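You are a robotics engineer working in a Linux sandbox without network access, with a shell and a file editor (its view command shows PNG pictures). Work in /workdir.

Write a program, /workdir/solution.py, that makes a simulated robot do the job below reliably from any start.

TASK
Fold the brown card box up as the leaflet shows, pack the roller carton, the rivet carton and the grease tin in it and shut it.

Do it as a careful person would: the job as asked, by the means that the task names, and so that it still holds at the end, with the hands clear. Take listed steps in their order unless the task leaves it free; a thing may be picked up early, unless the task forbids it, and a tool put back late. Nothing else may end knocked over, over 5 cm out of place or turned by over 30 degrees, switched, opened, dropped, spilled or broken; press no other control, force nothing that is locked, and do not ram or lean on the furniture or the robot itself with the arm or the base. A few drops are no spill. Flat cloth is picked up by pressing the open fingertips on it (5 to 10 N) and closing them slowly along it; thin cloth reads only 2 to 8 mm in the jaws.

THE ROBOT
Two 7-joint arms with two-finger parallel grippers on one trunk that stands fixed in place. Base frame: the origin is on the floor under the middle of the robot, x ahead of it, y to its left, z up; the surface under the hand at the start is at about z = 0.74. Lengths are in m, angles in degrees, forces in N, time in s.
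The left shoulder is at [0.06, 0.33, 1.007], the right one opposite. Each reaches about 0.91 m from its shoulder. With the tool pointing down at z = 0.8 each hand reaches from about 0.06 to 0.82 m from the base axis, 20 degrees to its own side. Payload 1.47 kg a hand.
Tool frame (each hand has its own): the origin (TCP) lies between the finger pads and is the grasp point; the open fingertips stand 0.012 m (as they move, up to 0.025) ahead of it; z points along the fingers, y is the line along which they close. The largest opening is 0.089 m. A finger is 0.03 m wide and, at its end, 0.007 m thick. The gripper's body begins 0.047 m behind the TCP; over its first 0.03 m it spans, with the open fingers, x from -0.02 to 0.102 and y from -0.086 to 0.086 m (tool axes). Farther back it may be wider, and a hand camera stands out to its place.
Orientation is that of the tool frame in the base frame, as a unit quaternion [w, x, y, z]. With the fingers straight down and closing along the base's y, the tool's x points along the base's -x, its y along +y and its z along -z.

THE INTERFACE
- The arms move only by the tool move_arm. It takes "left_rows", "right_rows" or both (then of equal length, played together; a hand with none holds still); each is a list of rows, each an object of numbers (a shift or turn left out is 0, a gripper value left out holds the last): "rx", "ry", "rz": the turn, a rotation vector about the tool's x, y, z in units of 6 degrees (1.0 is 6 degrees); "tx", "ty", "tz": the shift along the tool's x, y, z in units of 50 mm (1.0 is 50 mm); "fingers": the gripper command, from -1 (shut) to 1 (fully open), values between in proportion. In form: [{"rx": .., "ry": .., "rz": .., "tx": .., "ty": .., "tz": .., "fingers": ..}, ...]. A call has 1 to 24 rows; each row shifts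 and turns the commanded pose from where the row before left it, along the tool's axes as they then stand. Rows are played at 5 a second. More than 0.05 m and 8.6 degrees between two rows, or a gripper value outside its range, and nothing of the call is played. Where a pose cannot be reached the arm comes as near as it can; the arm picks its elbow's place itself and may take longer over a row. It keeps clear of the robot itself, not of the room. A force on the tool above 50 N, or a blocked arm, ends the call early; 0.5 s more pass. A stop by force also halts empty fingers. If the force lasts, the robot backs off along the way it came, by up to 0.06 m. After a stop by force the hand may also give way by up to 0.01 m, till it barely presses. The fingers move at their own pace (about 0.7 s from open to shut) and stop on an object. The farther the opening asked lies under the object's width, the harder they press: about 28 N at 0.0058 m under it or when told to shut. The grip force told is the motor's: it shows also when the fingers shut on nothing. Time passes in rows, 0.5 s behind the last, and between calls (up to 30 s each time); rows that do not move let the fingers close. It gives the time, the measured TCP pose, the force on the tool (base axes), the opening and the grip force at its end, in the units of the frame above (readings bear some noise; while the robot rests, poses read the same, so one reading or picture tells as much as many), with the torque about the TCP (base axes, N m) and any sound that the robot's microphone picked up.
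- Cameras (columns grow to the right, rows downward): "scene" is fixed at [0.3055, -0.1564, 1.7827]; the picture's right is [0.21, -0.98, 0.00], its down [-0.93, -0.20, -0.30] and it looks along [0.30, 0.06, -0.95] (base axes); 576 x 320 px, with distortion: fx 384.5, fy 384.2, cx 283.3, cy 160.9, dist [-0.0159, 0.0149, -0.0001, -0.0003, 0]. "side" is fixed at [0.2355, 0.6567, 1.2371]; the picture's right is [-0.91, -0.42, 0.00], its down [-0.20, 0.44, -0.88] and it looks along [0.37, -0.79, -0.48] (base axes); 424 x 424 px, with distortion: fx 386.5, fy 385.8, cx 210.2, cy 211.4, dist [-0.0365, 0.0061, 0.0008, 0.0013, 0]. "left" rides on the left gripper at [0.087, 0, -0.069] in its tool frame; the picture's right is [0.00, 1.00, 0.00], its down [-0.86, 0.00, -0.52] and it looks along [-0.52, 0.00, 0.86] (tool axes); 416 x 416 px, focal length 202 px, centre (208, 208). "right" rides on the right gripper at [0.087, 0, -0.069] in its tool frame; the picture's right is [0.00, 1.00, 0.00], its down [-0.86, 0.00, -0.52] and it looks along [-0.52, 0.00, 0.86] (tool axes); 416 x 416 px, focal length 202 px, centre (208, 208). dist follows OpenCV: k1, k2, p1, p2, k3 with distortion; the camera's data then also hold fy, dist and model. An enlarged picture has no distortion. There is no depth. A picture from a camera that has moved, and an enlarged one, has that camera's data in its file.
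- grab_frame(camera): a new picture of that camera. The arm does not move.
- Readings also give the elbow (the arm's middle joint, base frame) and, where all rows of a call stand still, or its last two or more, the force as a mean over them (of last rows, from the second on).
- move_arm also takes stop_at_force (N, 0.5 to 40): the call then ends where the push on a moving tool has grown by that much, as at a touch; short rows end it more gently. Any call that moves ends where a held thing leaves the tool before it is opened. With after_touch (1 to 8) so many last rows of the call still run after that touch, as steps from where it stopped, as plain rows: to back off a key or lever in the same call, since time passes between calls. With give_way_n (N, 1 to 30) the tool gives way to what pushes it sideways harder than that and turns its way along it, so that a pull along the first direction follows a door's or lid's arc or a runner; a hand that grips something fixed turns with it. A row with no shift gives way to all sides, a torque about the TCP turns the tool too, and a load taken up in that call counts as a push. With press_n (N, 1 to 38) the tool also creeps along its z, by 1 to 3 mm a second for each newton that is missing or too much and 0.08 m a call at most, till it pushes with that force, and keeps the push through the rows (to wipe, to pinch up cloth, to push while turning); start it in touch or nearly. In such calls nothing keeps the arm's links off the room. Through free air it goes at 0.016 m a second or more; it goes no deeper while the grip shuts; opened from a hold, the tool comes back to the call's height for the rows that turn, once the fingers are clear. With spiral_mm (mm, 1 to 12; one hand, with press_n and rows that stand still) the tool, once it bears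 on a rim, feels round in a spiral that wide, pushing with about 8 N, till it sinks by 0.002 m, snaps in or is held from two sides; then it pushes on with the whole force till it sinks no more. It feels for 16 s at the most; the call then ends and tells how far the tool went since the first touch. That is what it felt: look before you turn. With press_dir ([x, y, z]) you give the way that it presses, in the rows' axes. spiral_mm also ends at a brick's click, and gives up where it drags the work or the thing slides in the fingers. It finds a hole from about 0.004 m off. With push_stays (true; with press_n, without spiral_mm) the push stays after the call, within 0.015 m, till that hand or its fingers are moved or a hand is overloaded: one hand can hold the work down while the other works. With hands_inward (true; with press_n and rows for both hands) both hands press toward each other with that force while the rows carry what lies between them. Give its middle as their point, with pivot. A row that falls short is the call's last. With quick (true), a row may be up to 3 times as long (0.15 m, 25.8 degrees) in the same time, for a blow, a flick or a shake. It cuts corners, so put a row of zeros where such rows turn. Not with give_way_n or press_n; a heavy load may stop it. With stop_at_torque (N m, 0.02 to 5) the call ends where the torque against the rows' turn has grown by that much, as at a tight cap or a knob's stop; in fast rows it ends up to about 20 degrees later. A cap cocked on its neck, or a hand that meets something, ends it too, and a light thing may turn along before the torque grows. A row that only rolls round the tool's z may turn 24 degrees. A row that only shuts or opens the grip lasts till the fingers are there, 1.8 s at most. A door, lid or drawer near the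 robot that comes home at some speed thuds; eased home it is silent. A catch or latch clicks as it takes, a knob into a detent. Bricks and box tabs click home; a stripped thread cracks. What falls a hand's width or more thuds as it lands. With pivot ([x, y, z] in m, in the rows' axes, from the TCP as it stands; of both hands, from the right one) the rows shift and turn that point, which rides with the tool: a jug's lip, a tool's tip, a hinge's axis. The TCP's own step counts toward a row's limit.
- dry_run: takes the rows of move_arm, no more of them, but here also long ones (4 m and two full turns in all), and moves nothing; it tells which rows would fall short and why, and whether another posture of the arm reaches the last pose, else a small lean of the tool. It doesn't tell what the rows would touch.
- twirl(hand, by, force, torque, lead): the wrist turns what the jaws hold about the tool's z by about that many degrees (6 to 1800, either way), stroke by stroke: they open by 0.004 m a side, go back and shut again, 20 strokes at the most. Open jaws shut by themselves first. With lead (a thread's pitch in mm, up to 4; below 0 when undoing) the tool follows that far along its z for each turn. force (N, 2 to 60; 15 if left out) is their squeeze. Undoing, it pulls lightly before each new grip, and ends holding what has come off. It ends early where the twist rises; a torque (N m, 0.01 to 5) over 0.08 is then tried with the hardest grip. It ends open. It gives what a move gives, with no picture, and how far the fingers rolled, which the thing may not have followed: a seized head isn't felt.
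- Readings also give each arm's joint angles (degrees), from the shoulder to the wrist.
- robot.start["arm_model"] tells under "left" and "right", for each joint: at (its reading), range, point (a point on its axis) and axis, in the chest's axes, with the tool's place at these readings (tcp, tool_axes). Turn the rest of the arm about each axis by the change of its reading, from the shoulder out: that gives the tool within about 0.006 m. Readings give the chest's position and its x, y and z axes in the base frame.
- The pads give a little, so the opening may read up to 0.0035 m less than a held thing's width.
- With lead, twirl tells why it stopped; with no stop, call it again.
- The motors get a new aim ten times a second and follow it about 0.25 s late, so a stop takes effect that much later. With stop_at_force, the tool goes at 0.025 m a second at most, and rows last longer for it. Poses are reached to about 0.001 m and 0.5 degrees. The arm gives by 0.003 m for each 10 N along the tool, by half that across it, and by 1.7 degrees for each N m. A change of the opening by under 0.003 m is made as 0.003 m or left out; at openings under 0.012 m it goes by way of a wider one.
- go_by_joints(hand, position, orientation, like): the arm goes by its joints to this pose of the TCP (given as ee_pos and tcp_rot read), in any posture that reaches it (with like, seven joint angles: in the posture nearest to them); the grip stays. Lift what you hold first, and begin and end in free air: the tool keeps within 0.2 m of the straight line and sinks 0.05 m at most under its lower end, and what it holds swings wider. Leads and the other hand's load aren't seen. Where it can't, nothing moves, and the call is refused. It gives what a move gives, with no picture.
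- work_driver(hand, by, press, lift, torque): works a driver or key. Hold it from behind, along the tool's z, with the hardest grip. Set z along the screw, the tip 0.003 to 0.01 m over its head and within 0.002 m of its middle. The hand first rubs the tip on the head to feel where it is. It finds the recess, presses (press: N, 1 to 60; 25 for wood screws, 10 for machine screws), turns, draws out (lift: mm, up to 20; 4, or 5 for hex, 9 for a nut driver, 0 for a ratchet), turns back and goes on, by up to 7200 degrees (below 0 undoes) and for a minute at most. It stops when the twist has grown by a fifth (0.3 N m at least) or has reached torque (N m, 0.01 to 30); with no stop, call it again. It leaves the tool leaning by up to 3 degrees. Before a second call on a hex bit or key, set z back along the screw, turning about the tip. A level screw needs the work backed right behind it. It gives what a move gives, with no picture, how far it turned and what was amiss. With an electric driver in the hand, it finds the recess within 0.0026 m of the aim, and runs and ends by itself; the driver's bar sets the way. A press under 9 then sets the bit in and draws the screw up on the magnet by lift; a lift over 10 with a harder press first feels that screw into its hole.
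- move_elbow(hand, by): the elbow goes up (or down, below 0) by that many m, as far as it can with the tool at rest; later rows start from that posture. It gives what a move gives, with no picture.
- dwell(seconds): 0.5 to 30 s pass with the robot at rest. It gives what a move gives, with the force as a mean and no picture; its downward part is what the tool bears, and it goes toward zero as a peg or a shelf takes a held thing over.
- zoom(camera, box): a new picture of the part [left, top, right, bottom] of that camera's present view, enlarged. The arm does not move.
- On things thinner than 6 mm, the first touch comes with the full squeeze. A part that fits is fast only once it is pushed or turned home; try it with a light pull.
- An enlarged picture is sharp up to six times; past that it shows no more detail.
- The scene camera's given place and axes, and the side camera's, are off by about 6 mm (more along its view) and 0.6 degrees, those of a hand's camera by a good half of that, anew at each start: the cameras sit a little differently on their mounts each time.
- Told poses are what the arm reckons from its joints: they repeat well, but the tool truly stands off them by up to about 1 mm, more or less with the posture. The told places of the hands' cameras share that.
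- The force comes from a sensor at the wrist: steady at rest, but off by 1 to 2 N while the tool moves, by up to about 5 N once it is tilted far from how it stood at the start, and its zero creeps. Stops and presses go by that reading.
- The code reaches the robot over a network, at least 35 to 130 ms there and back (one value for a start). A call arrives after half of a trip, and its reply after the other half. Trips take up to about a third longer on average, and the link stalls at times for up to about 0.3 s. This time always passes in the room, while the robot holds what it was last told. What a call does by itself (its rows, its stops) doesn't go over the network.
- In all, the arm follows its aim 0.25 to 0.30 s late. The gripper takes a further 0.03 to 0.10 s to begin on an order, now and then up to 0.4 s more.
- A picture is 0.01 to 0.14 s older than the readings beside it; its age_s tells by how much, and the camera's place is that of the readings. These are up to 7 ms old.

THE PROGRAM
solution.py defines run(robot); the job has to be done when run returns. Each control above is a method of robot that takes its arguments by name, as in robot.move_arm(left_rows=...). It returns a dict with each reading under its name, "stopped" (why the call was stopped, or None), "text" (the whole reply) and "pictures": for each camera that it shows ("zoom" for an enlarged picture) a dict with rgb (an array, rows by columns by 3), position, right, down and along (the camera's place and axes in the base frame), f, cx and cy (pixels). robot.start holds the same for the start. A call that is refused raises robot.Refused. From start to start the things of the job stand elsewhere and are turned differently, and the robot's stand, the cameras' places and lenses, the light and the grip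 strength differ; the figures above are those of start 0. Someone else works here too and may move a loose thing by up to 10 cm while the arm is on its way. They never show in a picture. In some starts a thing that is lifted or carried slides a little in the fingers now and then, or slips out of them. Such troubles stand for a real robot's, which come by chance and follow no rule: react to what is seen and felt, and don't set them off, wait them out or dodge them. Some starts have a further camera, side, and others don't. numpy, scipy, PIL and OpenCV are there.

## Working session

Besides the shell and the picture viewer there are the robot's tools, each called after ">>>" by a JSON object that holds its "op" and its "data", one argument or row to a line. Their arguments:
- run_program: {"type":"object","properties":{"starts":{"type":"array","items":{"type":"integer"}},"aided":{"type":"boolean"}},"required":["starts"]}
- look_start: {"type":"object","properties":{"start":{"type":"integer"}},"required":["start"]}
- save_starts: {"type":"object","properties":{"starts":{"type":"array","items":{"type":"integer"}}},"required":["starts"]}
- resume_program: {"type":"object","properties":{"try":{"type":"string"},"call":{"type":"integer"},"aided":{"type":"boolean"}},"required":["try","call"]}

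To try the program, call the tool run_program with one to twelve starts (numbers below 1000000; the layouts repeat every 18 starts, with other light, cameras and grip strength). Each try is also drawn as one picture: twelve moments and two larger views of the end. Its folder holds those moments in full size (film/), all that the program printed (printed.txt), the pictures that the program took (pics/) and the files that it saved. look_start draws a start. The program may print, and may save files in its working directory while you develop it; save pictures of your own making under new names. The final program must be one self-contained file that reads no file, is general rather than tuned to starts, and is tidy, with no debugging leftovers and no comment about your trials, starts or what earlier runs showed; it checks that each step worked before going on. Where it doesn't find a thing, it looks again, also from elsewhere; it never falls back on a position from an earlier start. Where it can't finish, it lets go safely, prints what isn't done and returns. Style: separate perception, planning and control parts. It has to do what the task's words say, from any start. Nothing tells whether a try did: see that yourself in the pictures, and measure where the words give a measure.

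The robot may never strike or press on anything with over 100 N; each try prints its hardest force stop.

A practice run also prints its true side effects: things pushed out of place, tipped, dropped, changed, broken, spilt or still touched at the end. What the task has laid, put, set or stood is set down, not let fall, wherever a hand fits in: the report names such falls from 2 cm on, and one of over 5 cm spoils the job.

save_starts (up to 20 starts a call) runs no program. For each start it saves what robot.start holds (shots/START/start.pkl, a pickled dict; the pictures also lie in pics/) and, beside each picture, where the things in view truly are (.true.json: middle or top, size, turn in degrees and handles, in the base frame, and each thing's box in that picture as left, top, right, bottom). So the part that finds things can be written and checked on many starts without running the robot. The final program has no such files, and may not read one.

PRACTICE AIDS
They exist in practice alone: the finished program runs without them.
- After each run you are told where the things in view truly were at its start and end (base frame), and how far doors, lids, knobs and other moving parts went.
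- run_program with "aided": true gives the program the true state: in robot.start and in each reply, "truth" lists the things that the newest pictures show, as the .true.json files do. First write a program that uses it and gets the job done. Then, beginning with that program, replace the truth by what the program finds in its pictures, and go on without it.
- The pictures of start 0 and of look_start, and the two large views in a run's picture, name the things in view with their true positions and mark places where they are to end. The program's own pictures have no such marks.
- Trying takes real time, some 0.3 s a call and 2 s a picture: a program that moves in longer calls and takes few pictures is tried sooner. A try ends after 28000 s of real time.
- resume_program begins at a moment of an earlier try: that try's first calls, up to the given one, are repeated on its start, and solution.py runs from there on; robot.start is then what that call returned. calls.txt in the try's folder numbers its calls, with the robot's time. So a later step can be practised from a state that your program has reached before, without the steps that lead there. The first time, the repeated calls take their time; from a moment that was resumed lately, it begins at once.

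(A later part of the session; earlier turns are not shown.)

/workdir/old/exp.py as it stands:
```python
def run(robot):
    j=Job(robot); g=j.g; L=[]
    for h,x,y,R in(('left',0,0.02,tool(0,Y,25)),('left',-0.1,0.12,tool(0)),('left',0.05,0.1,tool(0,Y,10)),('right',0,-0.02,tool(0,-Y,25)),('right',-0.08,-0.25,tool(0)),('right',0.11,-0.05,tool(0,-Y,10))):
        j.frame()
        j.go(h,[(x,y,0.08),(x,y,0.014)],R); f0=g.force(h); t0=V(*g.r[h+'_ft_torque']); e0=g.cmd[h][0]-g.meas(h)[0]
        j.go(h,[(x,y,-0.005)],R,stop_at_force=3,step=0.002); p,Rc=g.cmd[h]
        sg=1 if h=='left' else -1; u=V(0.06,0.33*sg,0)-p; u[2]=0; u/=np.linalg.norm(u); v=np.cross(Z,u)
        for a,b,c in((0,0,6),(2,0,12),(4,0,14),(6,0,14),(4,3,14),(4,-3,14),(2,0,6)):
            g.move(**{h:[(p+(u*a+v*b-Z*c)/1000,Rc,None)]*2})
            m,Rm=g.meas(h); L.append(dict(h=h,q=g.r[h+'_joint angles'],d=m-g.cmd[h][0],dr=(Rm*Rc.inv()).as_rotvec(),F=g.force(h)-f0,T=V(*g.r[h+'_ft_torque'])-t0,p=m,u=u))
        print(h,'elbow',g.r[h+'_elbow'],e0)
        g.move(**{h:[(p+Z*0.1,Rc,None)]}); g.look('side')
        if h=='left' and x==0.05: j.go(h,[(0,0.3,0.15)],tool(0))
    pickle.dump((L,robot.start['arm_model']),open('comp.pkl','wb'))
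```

```bash
cd /workdir; cat skills.py; cat dev.py; cat exp.py; cat mk.sh
```

```text
def behind(root, out, angle, length, R, shape, clear=0, depth=13):
    along = np.cross(out, Z)
    spoke, outside = out * cosd(angle) + Z * sind(angle), out * sind(angle) - Z * cosd(angle)
    face, up = root + 1.5 * outside, R.apply(-Z)
    up = unit(up - along * (up @ along))
    if up @ outside < 0 and angle < 200:
        flank = unit(out - up * (out @ up))
        tip = face + spoke * length - up * (depth + (shape @ up).min()) - flank * (shape @ flank).min()
    else:
        tip = face + spoke * (length - depth) - shape[np.argmin(shape @ outside)]
        tip -= along * ((tip - root) @ along)
    tip += out * clear
    tip[2] = max(tip[2], 2 - shape[:, 2].min())
    return tip


class Job:
    def __init__(self, robot):
        self.robot, self.arms = robot, Arms(robot, dev_start(robot))
        dev_truth(robot.start); dev_peek(self); self.locate()

    def locate(self):
        self.box = dev_frame()

    def go(self, hand, tips, R, width=0.0, across=0.0, **options):
        return self.arms.move({hand: [self.box.pose(p, R, width, across) for p in tips]}, **options)

    def at(self, hand, across=0.0):
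        return self.box.local(self.arms.tip(hand, across))

    def felt(self, hand):
        return self.box.R.inv().apply(self.arms.force(hand))

    def rise(self, hand, height=110):
        gap = height - self.at(hand)[2]
        if gap > 2:
            self.arms.shift(hand, Z * gap / 1000)

    def hover(self, hand, x, y, R, width=0.0, across=0.0, height=110):
        self.rise(hand, height)
        self.arms.travel(hand, *self.box.pose((x, y, height), R, width, across))

    def park(self, hand, y=200):
        self.rise(hand, 130)
        self.arms.move({hand: [(self.box.pose((0, y * SIGN[hand], 150), DOWN)[0], self.arms.aim[hand][1], None)]})

    def touch_down(self, hand, x, y, R, z, beyond=8):
        z -= lowest(R)
        self.go(hand, [(x, y, z + 7)], R)
        return self.go(hand, [(x, y, z - beyond)], R, stop_at_force=2.5, step=2)

    def bear(self, hand, force):
        self.arms.shift(hand, -self.arms.give(hand, self.box.R.apply(force)), step=5)

    def hold(self, hand, x, y, R, down, against=(0, 0), top=3):
        self.hover(hand, x, y, R)
        if not self.touch_down(hand, x, y, R, top): raise Trouble('felt nothing')
        self.bear(hand, vec(*against, down)); self.locate(); dev_log(self, 'hold', hand)

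    def let_go(self, hand):
        p, R = self.arms.pose(hand)
        self.arms.move({hand: [(p + Z * 0.002, self.arms.aim[hand][1], None)]}, step=8)
        self.rise(hand)

    def reach_edge(self, hand, edge, out, R):
        R = leant(R, -out, 3)
        x, y, _ = edge + out * 14
        self.hover(hand, x, y, R)
        return self.touch_down(hand, x, y, R, 0, 4)

    def lift_edge(self, hand, out, radius, push, on_table, stages=(0, 20, 40, 55)):
        if on_table:
            self.bear(hand, 5 * Z + 2 * out)
        else:
            self.arms.shift(hand, Z * 0.002)
        self.arms.shift(hand, self.box.R.apply(-out) * 0.007, step=3)
        spoke = lambda a: out * cosd(a) + Z * sind(a)
        def pressing(path, angle):
            way = self.arms.aim[hand][1].inv().apply(self.box.R.apply(-spoke(angle)))
            self.arms.move({hand: path}, press_n=push, press_dir=[float(a) for a in way])
        pressing([self.arms.aim[hand] + (None,)] * 4, 0); dev_log(self, ' pre', hand, OTHER[hand])
        for a0, a1 in zip(stages, stages[1:]):
            p, aim = self.arms.aim[hand]
            n = min(24, int(np.radians(a1 - a0) * radius / 1.2) + 1)
            pressing([(p + self.box.R.apply(spoke(a) - spoke(a0)) * radius / 1000, aim, None) for a in np.linspace(a0, a1, n + 1)[1:]], a0 * 1.1)
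            self.locate(); dev_log(self, ' lift%d' % a1, hand, OTHER[hand])
            if self.felt(hand) @ spoke(a1) < 0.3 * push: raise Trouble('slipped')
        self.arms.shift(hand, self.box.R.apply(out * 0.7 * radius + Z * 5) / 1000, step=8)
        self.arms.sync(hand); self.locate(); dev_log(self, 'lifted')

    def sweep(self, hand, hinge, out, length, lean_at, first, last, wait=0, exact=False):
        def pose(angle, clear=0):
            R = lean_at(angle)
            return self.box.pose(behind(hinge + 1.5 * Z, out, angle, length, R, R.apply(FINGERS), clear, np.interp(angle, [90, 135], [25, 14])), R)
        p, R, w = pose(first, 8)
        self.arms.move({hand: [(p + Z * 0.03, R, w), (p, R, w)]}, step=20)
        self.arms.move({hand: [pose(a) for a in np.linspace(first + 8, last, int((last - first) / 7) + 1)]}, step=8)
        dev_log(self, 'swept', hand)
        for _ in range(3 * exact):
            self.arms.wait(2)
            self.arms.shift(hand, 0.9 * (pose(last)[0] - self.arms.pose(hand)[0])); dev_log(self, ' more', hand)
        if wait:
            self.arms.wait(wait); dev_log(self, ' held', hand)
        end = min(65, last * 0.4)
        back = [pose(a) for a in np.linspace(last, end, 7)[1:]] + [pose(end, 8)]
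        self.arms.move({hand: back + [(back[-1][0] + Z * 0.06,) + back[-1][1:]]}, step=20)
        self.locate(); dev_log(self, 'rest')

    def drag(self, goal):
        spots = {'left': (0, 40), 'right': (0, -200)}
        R = {'left': tool(-90, Y, 15), 'right': tool(90, -Y, 5)}
        for h in spots:
            self.hover(h, *spots[h], R[h])
        for h in spots:
            self.touch_down(h, *spots[h], R[h], 3)
        z = {h: self.at(h)[2] - 6 for h in spots}
        end = Frame(*(self.box.origin + (goal.origin - self.box.origin) * 1.3)[:2], self.box.yaw + (goal.yaw - self.box.yaw) * 1.3)
        self.arms.move({h: [self.box.pose((*spots[h], z[h]), R[h])] + [end.pose((*spots[h], z[h]), R[h])] for h in spots}, step=5)
        dev_log(self, 'dragged', *spots)
        self.arms.move({h: [end.pose((*spots[h], 10), R[h]), end.pose((*spots[h], 110), R[h])] for h in spots})
        self.locate(); dev_log(self, 'up')

    def fold_side(self, sx):
        hand, holder, y = 'right', 'left', -25
        R, out = tool(90, -Y, 10), sx * X
        hinge = vec(sx * 86.6, y, 0)
        self.park(holder, 130)
        on_table = self.reach_edge(hand, hinge + 53 * out, out, R)
        self.hold(holder, -12 * sx, y + 6, tool(-90, Y, 25), 28, (-8 * sx, 0))
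        self.lift_edge(hand, out, 53, 14, on_table)
        self.sweep(hand, hinge, out, 53, lambda a: tool(90, -Y, np.interp(a, [60, 110], [10, 22])), 20, 154, wait=7, exact=True)
        self.let_go(holder); self.locate()

    def fold_ear(self, hand, sx, sy, R, last=153, r=44, first=-32, wait=6):
        shape = R.apply(FINGERS)
        def tip(a, clear=0, up=0):
            spoke, outside = vec(-sx * sind(a), sy * cosd(a), 0), vec(sx * cosd(a), sy * sind(a), 0)
            touch = shape[np.argmin(shape @ outside)]
            return vec(sx * 86.6, sy * 88.3, 7 + up - lowest(R)) + spoke * r + outside * (1.5 + clear) - touch * [1, 1, 0]
        self.hover(hand, *tip(first, 9)[:2], R, height=85)
        self.go(hand, [tip(first, 9)], R, step=20)
        self.go(hand, [tip(a) for a in np.linspace(first, last, 21)], R, step=15); dev_log(self, 'ear', hand)
        self.arms.wait(wait)
        self.go(hand, [tip(a) for a in np.linspace(last, 80, 7)[1:]] + [tip(80, 6), tip(80, 6, 75)], R, step=20); dev_log(self, 'rest')

    def square_side(self, hand, sx, y, R):
        self.hover(hand, sx * 120, y, R, height=85)
        self.go(hand, [(sx * 120, y, 35)], R, step=20)
        self.go(hand, [(sx * 99.8, y, 35)], R, step=6); dev_log(self, 'square', hand)
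        self.go(hand, [(sx * 112, y, 35), (sx * 112, y, 85)], R, step=15); dev_log(self, 'rest')

    def fold_ears(self, hand):
        sy, holder = SIGN[hand], OTHER[hand]
        self.park(hand, 160)
        self.hold(holder, 0, -sy * 45, tool(90 * sy, -Y * sy, 22), 14)
        for sx in (1, -1):
            self.fold_ear(hand, sx, sy, tool(180, Y * sy, 13))
        if sy < 0:
            for sx in (-1, 1):
                self.square_side(hand, sx, sy * 50, tool(-90 * sy))
        self.park(hand, 160); self.let_go(holder); self.locate()

    def raise_front(self, x=46):
        hand, holder = 'left', 'right'
        R = tool(180)
        self.park(holder, 130)
        on_table = self.reach_edge(hand, vec(x, 203.8, 0), Y, R)
        self.hold(holder, x * 0.3, -40, tool(90, -Y, 25), 28, (0, -8))
        self.lift_edge(hand, Y, 62, 9, on_table, (0, 15, 30, 42, 58))
        self.raise_wall()

    def raise_wall(self, last=160):
        hand, R = 'left', tool(180)
        self.sweep(hand, vec(0, 144.6, 0), Y, 56, lambda a: R, 18, last, wait=8)
        dev_peek(self, at=(0, 90, 30), half=0.13)
        def pose(wall, width, back=0):
            R = tool(180, -Y, 4 + 0.55 * wall)
            return self.box.pose(vec(0, 91.7 + 53.5 * cosd(wall), 1.5 + 53.5 * sind(wall)) + R.apply(-Z) * (28 + back), R, width)
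        self.rise(hand, 95)
        self.arms.move({hand: [pose(0, 40, 70), pose(0, 40)]}, step=20)
        self.arms.move({hand: [pose(0, w) for w in (30, 20, 10, 0, 0, 0)]}); dev_log(self, 'grip w%.1f' % self.arms.width(hand), hand)
        for part in ((6, 12, 18, 24), (32, 40, 48)):
            self.arms.move({hand: [pose(a, 0) for a in part]}, step=4); dev_log(self, 'wall%d' % part[-1], hand)
        self.arms.wait(4)
        self.arms.move({hand: [pose(38, 0), pose(27, 0)] + [pose(27, w) for w in (15, 30, 40, 40)]}, step=6)
        self.arms.move({hand: [pose(27, 40, 50)]}, step=20)
        dev_peek(self, at=(0, 90, 30), half=0.13); dev_log(self, 'raised', hand)

    def roll_front(self):
        hand = 'left'
        finger = FINGERS.copy(); finger[:, 1] = np.minimum(finger[:, 1], 0)
        R = tool(180, Y, 28)
        def pose(wall, clear=0, up=0):
            return self.box.pose(behind(vec(0, 91.7, 1.5), Y, wall, 56, R, R.apply(finger), clear, 15) + Z * up, R, OPEN, -OPEN / 2)
        self.rise(hand, 120)
        self.arms.travel(hand, *pose(18, 10, 95))
        self.arms.move({hand: [pose(18, 10)]}, step=20)
        for part in ((25, 35, 45, 55), (65, 75, 82, 88.5)):
            self.arms.move({hand: [pose(a) for a in part]}, step=6); dev_log(self, 'wall', hand)
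        dev_peek(self, at=(0, 70, 50), half=0.13)
        def jaws(lean, width, z):
            return self.box.pose((0, 93.9, z), tool(180, Y, lean), width, -width / 2)
        for part in ([(28, w, 42) for w in (80, 70, 60, 52, 46, 42, 42)], [(20, 42, 39), (12, 42, 35)], [(5, 41, 28), (0, 38, 22)], [(0, w, 18) for w in (34, 29, 24, 19, 14)], [(0, 10, 18)] * 3):
            self.arms.move({hand: [jaws(*a) for a in part]}, step=5); dev_log(self, 'jaws%d,%d w%.1f' % (*part[-1][:2], self.arms.width(hand)), hand)
            dev_peek(self, at=(0, 70, 50), half=0.13)
        self.arms.shift(hand, 0 * Z, 0); dev_log(self, 'pinch w%.1f' % self.arms.width(hand), hand)
        self.arms.shift(hand, 0 * Z, 30); self.rise(hand); dev_peek(self, at=(0, 70, 50), half=0.13); dev_log(self, 'front', hand)

    def fold_wing(self, sx, last=168):
        hand, holder, y = 'right', 'left', -250
        R, out = tool(90, -Y, 10), sx * X
        hinge = vec(sx * 82, y, 0)
        self.park(holder, -100)
        on_table = self.reach_edge(hand, hinge + 43.5 * out, out, R)
        self.hold(holder, -15 * sx, y + 6, tool(-90, Y, 25), 28, (-8 * sx, 0))
        self.lift_edge(hand, out, 43.5, 15, on_table)
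        self.sweep(hand, hinge, out, 43.5, lambda a: tool(90, -Y, np.interp(a, [60, 110], [10, 22])), 20, last, wait=9)
        self.let_go(holder); self.locate()

    def fold_flap(self, last=131):
        hand, holder, R = 'right', 'left', tool(180)
        self.park(holder, -100)
        on_table = self.reach_edge(hand, vec(0, -361.7, 0), -Y, R)
        self.hold(holder, 0, -190, tool(-90, Y, 25), 28, (0, 8))
        self.lift_edge(hand, -Y, 44, 15, on_table)
        self.sweep(hand, vec(0, -317.5, 0), -Y, 44, lambda a: R, 20, last, wait=9)
        self.let_go(holder); self.locate()

    def lid_pose(self, angle, clear=0):
        R = tool(90, -Y, np.interp(angle, [25, 80], [25, 12]))
        root, length = (vec(0, -91.7, 1.5), 225.8) if angle < 90 else (vec(0, -91.7, 54.4), 172.9)
        return self.box.pose(behind(root, -Y, angle, length, R, R.apply(FINGERS), clear, np.interp(angle, [110, 150], [25, 60])), R)

    def raise_back(self):
        hand, holder = 'right', 'left'
        self.park(hand, 300)
        self.hold(holder, -32, 34, tool(-90, Y, 22), 9, top=20)
        def pose(wall, width, back=0):
            R = tool(180, Y, -12 + 0.85 * wall)
            return self.box.pose(vec(0, -91.7 - 225.8 * cosd(wall), 1.5 + 225.8 * sind(wall)) + R.apply(-Z) * (18 + back), R, width)
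        self.arms.travel(hand, *pose(0, 40, 75))
        self.arms.move({hand: [pose(0, 40)]}, step=20)
        self.arms.move({hand: [pose(0, w) for w in (30, 20, 10, 0, 0, 0)]}); dev_log(self, 'grip w%.1f' % self.arms.width(hand), hand)
        self.arms.move({hand: [pose(a, 0) for a in (3, 6, 9, 12, 16, 20, 24, 30, 36, 42, 48, 55)]}, step=10); dev_log(self, 'wall', hand)
        self.arms.wait(4)
        self.arms.move({hand: [pose(a, 0) for a in (45, 35, 25, 16)] + [pose(16, w) for w in (15, 30, 40, 40)]}, step=15)
        self.arms.move({hand: [pose(16, 40, 55)]}, step=20)
        dev_peek(self, 'scene', at=(0, -120, 60), half=0.24); dev_log(self, 'raised', hand)
        pose = self.lid_pose
        p, R, _ = pose(7, 28)
        self.arms.travel(hand, p + self.box.R.apply(vec(0, 0, 0.14)), R, 0)
        self.arms.move({hand: [pose(7, 28), pose(7)]}, step=20); dev_log(self, 'under', hand)
        for part in ((14, 22, 30, 40, 50), (60, 70, 80, 90, 98, 106, 112)):
            self.arms.move({hand: [pose(a) for a in part]}, step=12); dev_peek(self, 'scene', at=(0, -60, 90), half=0.24); dev_log(self, 'lid%d' % part[-1], hand)
        self.arms.wait(4)

    def shut(self):
        hand, guide, pose = 'right', 'left', self.lid_pose
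        R = tool(-90, Y, 22)
        corner = R.apply(FINGERS)[:, 1].min()
        def face(y, z):
            return self.box.pose((0, y - corner, z - lowest(R)), R)
        p, _ = self.arms.pose(guide)
        self.arms.move({guide: [(p + Z * 0.002, self.arms.aim[guide][1], None), face(45, 70), face(104, 70), face(104, 35), face(94, 35)]}, step=12)
        self.locate(); dev_log(self, 'stop', hand, guide)
        for part in ((120, 128, 136), (144, 152, 159)):
            self.arms.move({hand: [pose(a) for a in part]}, step=8); dev_peek(self, at=(0, 0, 50), half=0.16); dev_log(self, 'lid%d' % part[-1], hand, guide)
        self.arms.move({guide: [face(101, 35), face(101, 60), face(77, 60)]}, step=6); dev_peek(self, at=(0, 0, 50), half=0.16); dev_log(self, 'tuck', hand, guide)
        self.arms.move({hand: [pose(a) for a in (163, 166, 169)]}, step=4); dev_peek(self, at=(0, 0, 50), half=0.16); dev_log(self, 'in', hand, guide)
        self.arms.move({guide: [face(110, 62), face(170, 110)]}, step=12)
        for part in ((173, 177), (179, 181)):
            stop = self.arms.move({hand: [pose(a) for a in part]}, step=3, stop_at_force=8); dev_peek(self, at=(0, 0, 50), half=0.16); dev_log(self, 'lid%d' % part[-1], hand)
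        self.arms.wait(12); dev_log(self, 'held', hand)
        self.arms.shift(hand, Z * 0.06, step=5); self.arms.wait(10); dev_peek(self, at=(0, 0, 50), half=0.16); dev_log(self, 'end', hand)

    def pack(self, hand, name, width, height, spot):
        t = TRUTH[name]
        yaw = self.box.yaw if 'tin' in name else self.box.yaw + wrap(t['yaw'] - self.box.yaw, 180)
        item = Frame(*t['centre'][:2], yaw)
        for lean in (0, 5, 10, 15, 20):
            R = tool(180, -X, lean)
            if self.arms.chains[hand].posture(*item.pose((0, 0, 90), R, width)[:2])[1] < 0.5 and self.arms.chains[hand].posture(*item.pose((0, 0, 90), R, width)[:2])[0][3] > 45: break
        z = 4 - lowest(R)
        self.rise(hand)
        self.arms.travel(hand, *item.pose((0, 0, 100), R, width + 26))
        self.arms.move({hand: [item.pose((0, 0, z), R, width + 26)]}, step=20)
        self.arms.move({hand: [item.pose((0, 0, z), R, width)[:2] + (w,) for w in (width + 12, width, 0, 0, 0)]}); dev_log(self, 'grip %d w%.1f' % (lean, self.arms.width(hand)), hand)
        self.arms.move({hand: [item.pose((0, 0, z + 72), R, width)[:2] + (None,)]}, step=15, carrying=True); self.arms.wait(0.5); dev_log(self, 'up', hand)
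        self.arms.move({hand: [self.box.pose((*spot, z + h), R, width)[:2] + (None,) for h in (72, 12)]}, step=15, carrying=True)
        self.arms.move({hand: [self.box.pose((*spot, z - 2), R, width)[:2] + (None,)]}, step=2, carrying=True, stop_at_force=2.5); dev_log(self, 'down', hand)
        self.arms.shift(hand, 0 * Z, width + 8); self.rise(hand); self.locate(); dev_log(self, 'packed', hand)
np.set_printoptions(precision=1, suppress=True, linewidth=200)
TRUTH = {}
def dev_truth(r):
    t = r.get('truth')
    if t is None: return
    if isinstance(t, dict): t = t.get('things', [])
    for x in t: TRUTH[x['name'].replace('brown card box ', '')] = dict(x, t=r.get('time_s'))
    TRUTH['seen'] = [x['name'].replace('brown card box ', '') for x in t]
def dev_note(a):
    r = a.reading; dev_truth(r)
    with open('joints.txt', 'a') as f: print('%6.1f' % r['time_s'], *['%s %s p%s' % (h[0], np.array(r[h + '_joint angles']).round(), (np.array(r[h + '_ee_pos']) * 1000).round()) for h in ('left', 'right')], r['right_elbow'], file=f)
    extra = [l for l in r['text'].split('\n') if not l.startswith(('time_s', 'left_', 'right_', 'chest')) and not any(k in l for k in ('joints allow', 'as much as was asked', 'stops so far', 'hardest press'))]
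    if extra: print('   >>', r['time_s'], ' | '.join(extra)[:200])
    e = r['right_elbow']
    if e[1] < min(a.elbow_y - 0.02, -0.44): a.elbow_y = e[1]; print('   elbow', r['time_s'], e)
SHORT = {'right side': 'near', 'left side': 'far', 'right front ear': 'nfe', 'left front ear': 'ffe', 'right back ear': 'nbe', 'left back ear': 'fbe', 'front wall': 'fw', 'wall top': 'wt', 'inner wall': 'iw', 'back wall': 'bw', 'lid': 'lid', 'lid flap': 'flap', 'right lid wing': 'nw', 'left lid wing': 'fwing'}
def dev_state():
    b = TRUTH.get('brown card box')
    if b is None: return ''
    return 'box %.0f %.0f %.0f y%.0f t%d ' % (*(np.array(b['centre']) * 1000 - [0, 0, 740]), wrap(b['yaw'] + 180), b['tilt']) + ' '.join('%s%.0f' % (SHORT[k], TRUTH[k]['now']) for k in SHORT if k in TRUTH['seen'] and abs(TRUTH[k]['now']) > 1.5)
def dev_log(j, tag, *hands):
    print('%5.1f' % j.arms.reading['time_s'], tag, *['%s %s F%s' % (h[0], j.box.local(j.arms.tip(h)), j.box.R.inv().apply(j.arms.force(h))) for h in hands], dev_state())
def dev_frame():
    b = TRUTH['brown card box']; return Frame(b['centre'][0], b['centre'][1], wrap(b['yaw'] + 180))
def dev_peek(j, cam='side', at=(0, -60, 30), half=0.24):
    if not hasattr(j, 'cams'): j.cams = {}
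    if cam not in j.cams:
        g = j.robot.grab_frame(camera=cam); dev_truth(g); j.cams[cam] = g['pictures'][cam]
    c = j.cams[cam]; d = dev_frame().world(at) - c['position']; z = d @ c['along']
    u = c['cx'] + c['f'] * (d @ c['right']) / z; v = c['cy'] + c['f'] * (d @ c['down']) / z; k = c['f'] * half / z
    H, W = c['rgb'].shape[:2]
    dev_truth(j.robot.zoom(camera=cam, box=[float(a) for a in (max(0, u - k * W / H), max(0, v - k), min(W, u + k * W / H), min(H, v + k))]))
def dev_travel(a, hand, joints, miss):
    d = np.array(a.reading[hand + '_joint angles']) - joints
    if abs(d).max() > 12 or miss > 1: print('   travel', hand, 'miss %.1f' % miss, joints.round(), 'got', np.array(a.reading[hand + '_joint angles']).round())
def dev_start(robot):
    import pickle
    if 'arm_model' in robot.start: return robot.start
    return DEV_START
DEV_START = {'arm_model': {'left': {'at': [39.9, -12.18, -13.37, 119.97, -2.92, 71.87, -152.17], 'range': [[-175.0, 175.0], [-116.0, 118.0], [-175.0, 175.0], [-3.0, 181.0], [-175.0, 175.0], [-95.0, 178.0], [-175.0, 175.0]], 'point': [[0.06, 0.33, 0.0], [0.06, 0.33, 0.0], [0.0126, 0.3696, 0.2864], [0.0587, 0.3469, 0.2972], [0.37, 0.1878, 0.2644], [0.37, 0.1878, 0.2644], [0.4373, 0.1524, 0.1674]], 'axis': [[0.0, 0.0, -1.0], [0.6414, 0.7672, 0.0], [0.1618, -0.1353, -0.9775], [0.4506, 0.8914, -0.0488], [-0.8414, 0.4423, 0.3106], [0.4652, 0.8852, -0.0003], [-0.0003, 0.0005, 1.0]], 'slides': [False, False, False, False, False, False, False], 'tcp': [0.4373, 0.1523, 0.0176], 'tool_axes': [[-1.0, -0.0018, -0.0003], [-0.0018, 1.0, -0.0005], [0.0003, -0.0005, -1.0]]}, 'right': {'at': [82.16, -25.64, -49.13, 120.45, -19.56, 77.62, -139.83], 'range': [[-175.0, 175.0], [-116.0, 118.0], [-175.0, 175.0], [-3.0, 181.0], [-175.0, 175.0], [-95.0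, 178.0], [-175.0, 175.0]], 'point': [[0.06, -0.33, 0.0], [0.06, -0.33, 0.0], [0.0427, -0.4556, 0.2641], [0.0863, -0.4304, 0.279], [0.3701, -0.2236, 0.2775], [0.3701, -0.2236, 0.2775], [0.4282, -0.1743, 0.1806]], 'axis': [[0.0, 0.0, 1.0], [-0.9907, 0.1364, 0.0], [-0.059, -0.4287, 0.9015], [-0.5552, 0.7646, 0.3273], [0.7451, 0.6321, -0.2127], [-0.6469, 0.7626, 0.0001], [0.0012, 0.0012, -1.0]], 'slides': [False, False, False, False, False, False, False], 'tcp': [0.4284, -0.1742, 0.0308], 'tool_axes': [[-1.0, -0.0024, -0.0012], [-0.0024, 1.0, 0.0012], [0.0012, 0.0012, -1.0]]}}, 'chest axes': [[1.0, 0.0004, 0.0], [-0.0004, 1.0, 0.0], [0.0, 0.0, 1.0]], 'chest position': [-0.0002, -0.0, 1.0069]}
def run(robot):
    j=Job(robot); hand='left'; dev_truth(robot.grab_frame(camera='scene'))
    j.let_go('right')
    j.park('right', 230)
    j.arms.shift(hand, vec(0.01, 0.07, 0.001), step=10); j.locate(); dev_log(j, 'slid', hand)
    j.arms.shift(hand, 0 * Z, 30); j.rise(hand); j.locate(); dev_log(j, 'front', hand)
    j.fold_wing(1); j.fold_wing(-1); j.fold_flap()
    j.park('right', 300); dev_truth(robot.grab_frame(camera='scene'))
    j.pack('left', 'roller carton', 50, 20, (-12, -39))
    j.pack('left', 'rivet carton', 40, 17, (-32, 34))
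    j.park('left', 200)
    j.pack('right', 'grease tin', 50, 17, (42, 30))
    j.raise_back(); j.shut()
cat ctl.py dev.py skills.py exp.py > solution.py; python3 -m py_compile solution.py
```

```bash
cd /workdir; cat ortho.py show.py lay.py mont.py; ls shots/0 shots/0/pics; cat shots/0/pics/*left.true.json | head -c 3500; ls runs | tail -5; cat runs/037_start0/printed.txt | tail -30
```

```text
import json,cv2,numpy as np
def load(f):
    c={k:(np.array(v) if isinstance(v,list) else v) for k,v in json.load(open(f[:-4]+'.json')).items()}; c['rgb']=cv2.imread(f)[:,:,::-1]; return c
def project(c,P):
    d=P-c['position']; z=d@c['along']; x=d@c['right']/z; y=d@c['down']/z
    if 'dist' in c:
        k1,k2,p1,p2,k3=c['dist']; r=x*x+y*y; s=1+k1*r+k2*r*r+k3*r**3
        x,y=x*s+2*p1*x*y+p2*(r+2*x*x),y*s+p1*(r+2*y*y)+2*p2*x*y
    return np.stack([c['cx']+c['f']*x,c['cy']+c.get('fy',c['f'])*y],-1)
def ortho(c,o,yaw,xr,yr,res,z):
    X,Y=np.meshgrid(np.arange(xr[1],xr[0],-res),np.arange(yr[1],yr[0],-res),indexing='ij')
    a=np.radians(yaw); P=np.stack([o[0]+X*np.cos(a)-Y*np.sin(a),o[1]+X*np.sin(a)+Y*np.cos(a),X*0+z],-1)
    uv=project(c,P).astype(np.float32)
    return cv2.remap(np.ascontiguousarray(c['rgb']),uv[...,0]-0.5,uv[...,1]-0.5,cv2.INTER_CUBIC)
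if __name__=='__main__':
    ims=[ortho(load(f'runs/002_start0/pics/{k}_zoom.png'),(0.591,-0.059),4.1,(-0.16,0.16),(-0.39,0.23),0.0004,0.743) for k in('017','018')]
    M=ims[1].copy(); j=int((0.23+0.1)/0.0004); M[:,j:]=ims[0][:,j:]
    M=np.ascontiguousarray(M[:,:,::-1])
    for x in range(-150,151,50):
        for y in range(-350,201,50):
            u=int((230-y)/0.4);v=int((160-x)/0.4); cv2.drawMarker(M,(u,v),(0,0,255),0,8,1)
            if x==-150: cv2.putText(M,str(y),(u-15,v+18),0,0.5,(0,0,255),1)
            if y==200: cv2.putText(M,str(x),(u-55,v+5),0,0.5,(0,0,255),1)
    cv2.imwrite('v/a.png',M)
import sys,json,pickle,numpy as np,cv2
def things(n):
    out={}
    for c in ['scene','right','left','side']:
        try: d=json.load(open(f'shots/{n}/pics/000_{c}.true.json'))
        except Exception: continue
        for t in d['things']: out[t['name']]=t
    return out
if __name__=='__main__':
    for n in range(18):
        T=things(n)
        s=pickle.load(open(f'shots/{n}/start.pkl','rb'))
        print(n,list(s['pictures']),s['left_ee_pos'],s['right_ee_pos'],s['chest position'])
        for k,t in T.items():
            if 'size' in t: print('   ',k,t.get('centre',t.get('top')),t['size'],t['yaw'])
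from show import *
EDGE=[.425,.425,.425,.475,.475,.425,.375,.375,.325,.375,.325,.475,.425,.325,.325,.375,.425,.425]
RIGHT=[-.54,-.54,-.49,-.44,-.44,-.44,-.39,-.49,-.44,-.54,-.49,-.59,-.59,-.59,-.49,-.44,-.44,-.44]
def rect(c,sx,sy,yaw):
    a=np.radians(yaw);R=np.array([[np.cos(a),-np.sin(a)],[np.sin(a),np.cos(a)]]); return np.array([[1,1],[1,-1],[-1,-1],[-1,1]])*[sx/2,sy/2]@R.T+c[:2]
H=[(83,201),(87,147),(128,147),(139.6,128),(139.6,-128),(128,-147),(85,-147),(125.5,-201),(125.5,-295),(82,-315),(66,-362)]
OUT=np.array(H+[(-x,y) for x,y in H[::-1]])/1000
if __name__=='__main__':
  tiles=[]
  for n in range(18):
    T=things(n); im=np.full((260,440,3),255,np.uint8)
    f=lambda P:np.stack([(0.55-P[:,1])*360,(0.97-P[:,0])*360],1).astype(np.int32)
    cv2.polylines(im,[f(np.array([[EDGE[n],RIGHT[n]],[EDGE[n]+.48,RIGHT[n]],[EDGE[n]+.48,RIGHT[n]+.84],[EDGE[n],RIGHT[n]+.84]]))],True,(200,150,0),1)
    b=T['brown card box']; a=np.radians(b['yaw']+180);R=np.array([[np.cos(a),-np.sin(a)],[np.sin(a),np.cos(a)]])
    cv2.polylines(im,[f(OUT@R.T+b['centre'][:2])],True,(50,100,160),1)
    cv2.polylines(im,[f(OUT+[min(EDGE[n]+.095,.545),b['centre'][1]])],True,(0,200,0),1)
    s=''
    for k,col in(('roller carton',(255,0,0)),('rivet carton',(0,0,255)),('grease tin',(0,180,220)),('leaflet',(0,0,0))):
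        if k in T:
            t=T[k]; sz=t.get('size',[.42,.02]); 
            if k=='leaflet': sz=[.42,.12]
            cv2.polylines(im,[f(rect(np.array(t['centre']),sz[0],sz[1],t['yaw']))],True,col,1); s+=' %s %.0f %.0f'%(k[:3],(t['centre'][0]-EDGE[n])*1000,(t['centre'][1]-RIGHT[n])*1000)
    print(n,'box %.0f %.0f'%((b['centre'][0]-EDGE[n])*1000,(b['centre'][1]-RIGHT[n])*1000),s)
    for y in(.33,-.33): cv2.circle(im,tuple(map(int,f(np.array([[.06,y]]))[0])),int(.71*360),(200,200,200),1)
    cv2.putText(im,str(n),(5,25),0,.8,(0,0,255),2); tiles.append(im)
  tiles+=[tiles[0]*0]*2
  cv2.imwrite('v/a.png',np.vstack([np.hstack(tiles[i:i+4]) for i in range(0,20,4)]))
import sys,cv2,numpy as np
def mont(files,out,cols,scale=1.0,label=True):
    ims=[cv2.imread(f) for f in files]
    ims=[cv2.resize(i,None,fx=scale,fy=scale,interpolation=cv2.INTER_CUBIC if scale>1 else cv2.INTER_AREA) for i in ims]
    h=max(i.shape[0] for i in ims);w=max(i.shape[1] for i in ims)
    rows=(len(ims)+cols-1)//cols
    M=np.zeros((h*rows,w*cols,3),np.uint8)
    for k,i in enumerate(ims):
        if label: cv2.putText(i,files[k].split('/')[-1][:-4],(3,14),0,0.5,(0,0,255),1)
        M[k//cols*h:k//cols*h+i.shape[0],k%cols*w:k%cols*w+i.shape[1]]=i
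    cv2.imwrite(out,M)
if __name__=='__main__':
    mont(sys.argv[4:],sys.argv[1],int(sys.argv[2]),float(sys.argv[3]))
shots/0:
pics
start.pkl

shots/0/pics:
000_left.json
000_left.png
000_left.true.json
000_right.json
000_right.png
000_right.true.json
000_scene.json
000_scene.png
000_scene.true.json
000_side.json
000_side.png
000_side.true.json
{"time_s": 0.0, "things": [{"name": "brown card box", "centre": [0.591, -0.059, 0.741], "size": [0.173, 0.183, 0.003], "yaw": -176.0, "tilt": 0, "foot_top_z": [0.74, 0.743], "box": [49, 177, 161, 251]}, {"name": "roller carton", "centre": [0.48, 0.193, 0.75], "size": [0.08, 0.05, 0.02], "yaw": 129.0, "tilt": 0, "foot_top_z": [0.74, 0.76], "box": [207, 144, 260, 194]}, {"name": "brown card box inside", "top": [0.591, -0.061, 0.743], "size": [0.146, 0.146], "yaw": -176.0}, {"name": "rivet carton", "centre": [0.772, 0.164, 0.748], "size": [0.06, 0.04, 0.017], "yaw": 171.0, "tilt": 0, "foot_top_z": [0.74, 0.757], "box": [205, 267, 224, 289]}, {"name": "grease tin", "centre": [0.692, -0.465, 0.748], "size": [0.05, 0.05, 0.017], "yaw": -8.0, "tilt": 0, "foot_top_z": [0.74, 0.757]}, {"name": "brown card box right back ear", "centre": [0.487, -0.185, 0.741], "handles": [[0.493, -0.207, 0.741]], "moves": "turns", "axis": [-1.0, -0.07, 0.0], "pivot": [0.484, -0.156, 0.741], "now": 0.0, "shut_open": [90.0, 0.0], "box": [9, 158, 49, 185]}, {"name": "brown card box right front ear", "centre": [0.469, 0.05, 0.741], "handles": [[0.472, 0.073, 0.741]], "moves": "turns", "axis": [1.0, 0.07, 0.0], "pivot": [0.471, 0.02, 0.741], "now": -0.0, "shut_open": [90.0, 0.0], "box": [134, 149, 172, 176]}, {"name": "brown card box inner wall", "centre": [0.577, 0.118, 0.741], "handles": [[0.576, 0.136, 0.741]], "moves": "turns", "axis": [1.0, 0.07, 0.0], "pivot":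 [0.579, 0.092, 0.741], "now": -0.0, "shut_open": [90.0, 0.0], "box": [174, 176, 209, 244]}, {"name": "brown card box right side", "centre": [0.478, -0.068, 0.741], "moves": "turns", "axis": [-0.07, 1.0, 0.0], "pivot": [0.504, -0.066, 0.741], "now": 0.0, "shut_open": [90.0, 0.0], "box": [36, 149, 141, 184]}, {"name": "brown card box wall top", "centre": [0.58, 0.089, 0.741], "moves": "turns", "axis": [1.0, 0.07, 0.0], "pivot": [0.58, 0.085, 0.741], "now": -0.0, "shut_open": [90.0, 0.0], "box": [171, 176, 186, 244]}, {"name": "brown card box front wall", "centre": [0.582, 0.059, 0.741], "moves": "turns", "axis": [1.0, 0.07, 0.0], "pivot": [0.584, 0.032, 0.741], "now": -0.0, "shut_open": [90.0, 0.0], "box": [143, 174, 184, 247]}, {"name": "brown card box right lid wing", "centre": [0.506, -0.301, 0.741], "handles": [[0.49, -0.314, 0.741]], "moves": "turns", "axis": [-0.07, 1.0, 0.0], "pivot": [0.526, -0.296, 0.741], "now": 0.0, "shut_open": [90.0, 0.0], "box": [0, 174, 21, 190]}, {"name": "brown card box back wall", "centre": [0.599, -0.177, 0.741], "moves": "turns", "axis": [-1.0, -0.07, 0.0], "pivot": [0.597, -0.151, 0.741], "now": -0.0, "shut_open": [90.0, 0.0], "box": [23, 184, 84, 252]}, {"name": "brown card box lid", "centre": [0.608, -0.29, 0.741], "moves": "turns", "axis": [-1.0, -0.07, 0.0], "pivot": [0.601, -0.203, 0.741], "now": 0.0, "shut_open": [90.0, 0.0], "box": [0, 187, 62, 254]}, {"name": "brown card box left front ear", "centre": [0.695, 0.066, 0.741], "handles": [[0.682, 0.088, 0.741]], "moves": "turns", "axis": [1.0, 0.07, 0.0], "pivot": [0.697, 0.037, 0.741], "now": -0.0, "shut_open": [90.0, 0.0], "box": [160, 246, 187, 262]}, {"name": "brown card box left back ear", "centre": [0.712, -0.168, 0.741], "handles": [[0.703, -0.191, 0.741]], "moves": "turns",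 "axis": [-1.0, -0.07, 0.0], "pivot": [0.711, -0.139, 0.741], "now": 0.0, "shut_open": [90.0, 0.0], "box": [62, 251, 94, 267]}]}038_start0
039_start0
040_start0
041_start0
042_start0
360.4 wait w21.3 l [ 1.1 83.6 20.8] F[ 1.7 -3.2  2.2] box 521 -77 1 y1 t0 near91 far91 nfe90 ffe90 nbe89 fbe90 fw89 wt96 iw65
364.0 wait w20.7 l [ 1.  83.8 20.9] F[ 1.8 -2.6  3.2] box 521 -76 1 y1 t0 near91 far91 nfe90 ffe90 nbe89 fbe90 fw89 wt95 iw66
367.6 wait w20.7 l [ 0.9 84.1 20.7] F[ 1.7 -2.6  2.6] box 521 -76 1 y1 t0 near91 far91 nfe90 ffe90 nbe89 fbe90 fw89 wt94 iw67
369.5 low w29.9 l [-1.2 82.   5.5] F[ 0.7 -2.   3.1] box 521 -76 1 y1 t0 near91 far91 nfe90 ffe90 nbe89 fbe90 fw89 wt97 iw62
370.6 w24 w27.5 l [-1.2 80.8  5.5] F[ 1.9 -7.1  1.8] box 521 -76 1 y1 t0 near91 far91 nfe90 ffe90 nbe89 fbe90 fw89 wt96 iw64
372.2 w19 w22.8 l [-1.1 84.4  6. ] F[ 0.7 -5.4  3. ] box 521 -75 1 y1 t0 near91 far91 nfe90 ffe90 nbe89 fbe90 fw89 wt85 iw80
373.8 w14 w16.8 l [-1.2 87.3  6.3] F[ 1.1 -5.5  2.1] box 521 -75 1 y1 t0 near91 far91 nfe90 ffe90 nbe89 fbe90 fw89 wt74 iw98
   >> 375.4 heard: click, click
375.4 w9 w9.5 l [-1.2 91.3  5.5] F[ 0.6 -3.2  3.2] box 521 -74 1 y1 t0 near91 far91 nfe90 ffe90 nbe89 fbe90 fw90 wt83 iw97
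377.0 pinch w9.2 l [-1.1 91.3  5.4] F[ 0.9 -3.3  3.2] box 521 -74 1 y1 t0 near91 far91 nfe90 ffe90 nbe89 fbe90 fw90 wt83 iw97
380.6 wait w9.2 l [-1.1 91.4  5.2] F[ 1.  -3.5  3. ] box 521 -74 1 y1 t0 near91 far91 nfe90 ffe90 nbe89 fbe90 fw90 wt83 iw97
383.7 front l [ -0.5  92.3 109. ] F[ 0.5  0.5 -0.1] box 521 -74 1 y1 t0 near91 far91 nfe90 ffe90 nbe89 fbe90 fw90 wt84 iw96
```

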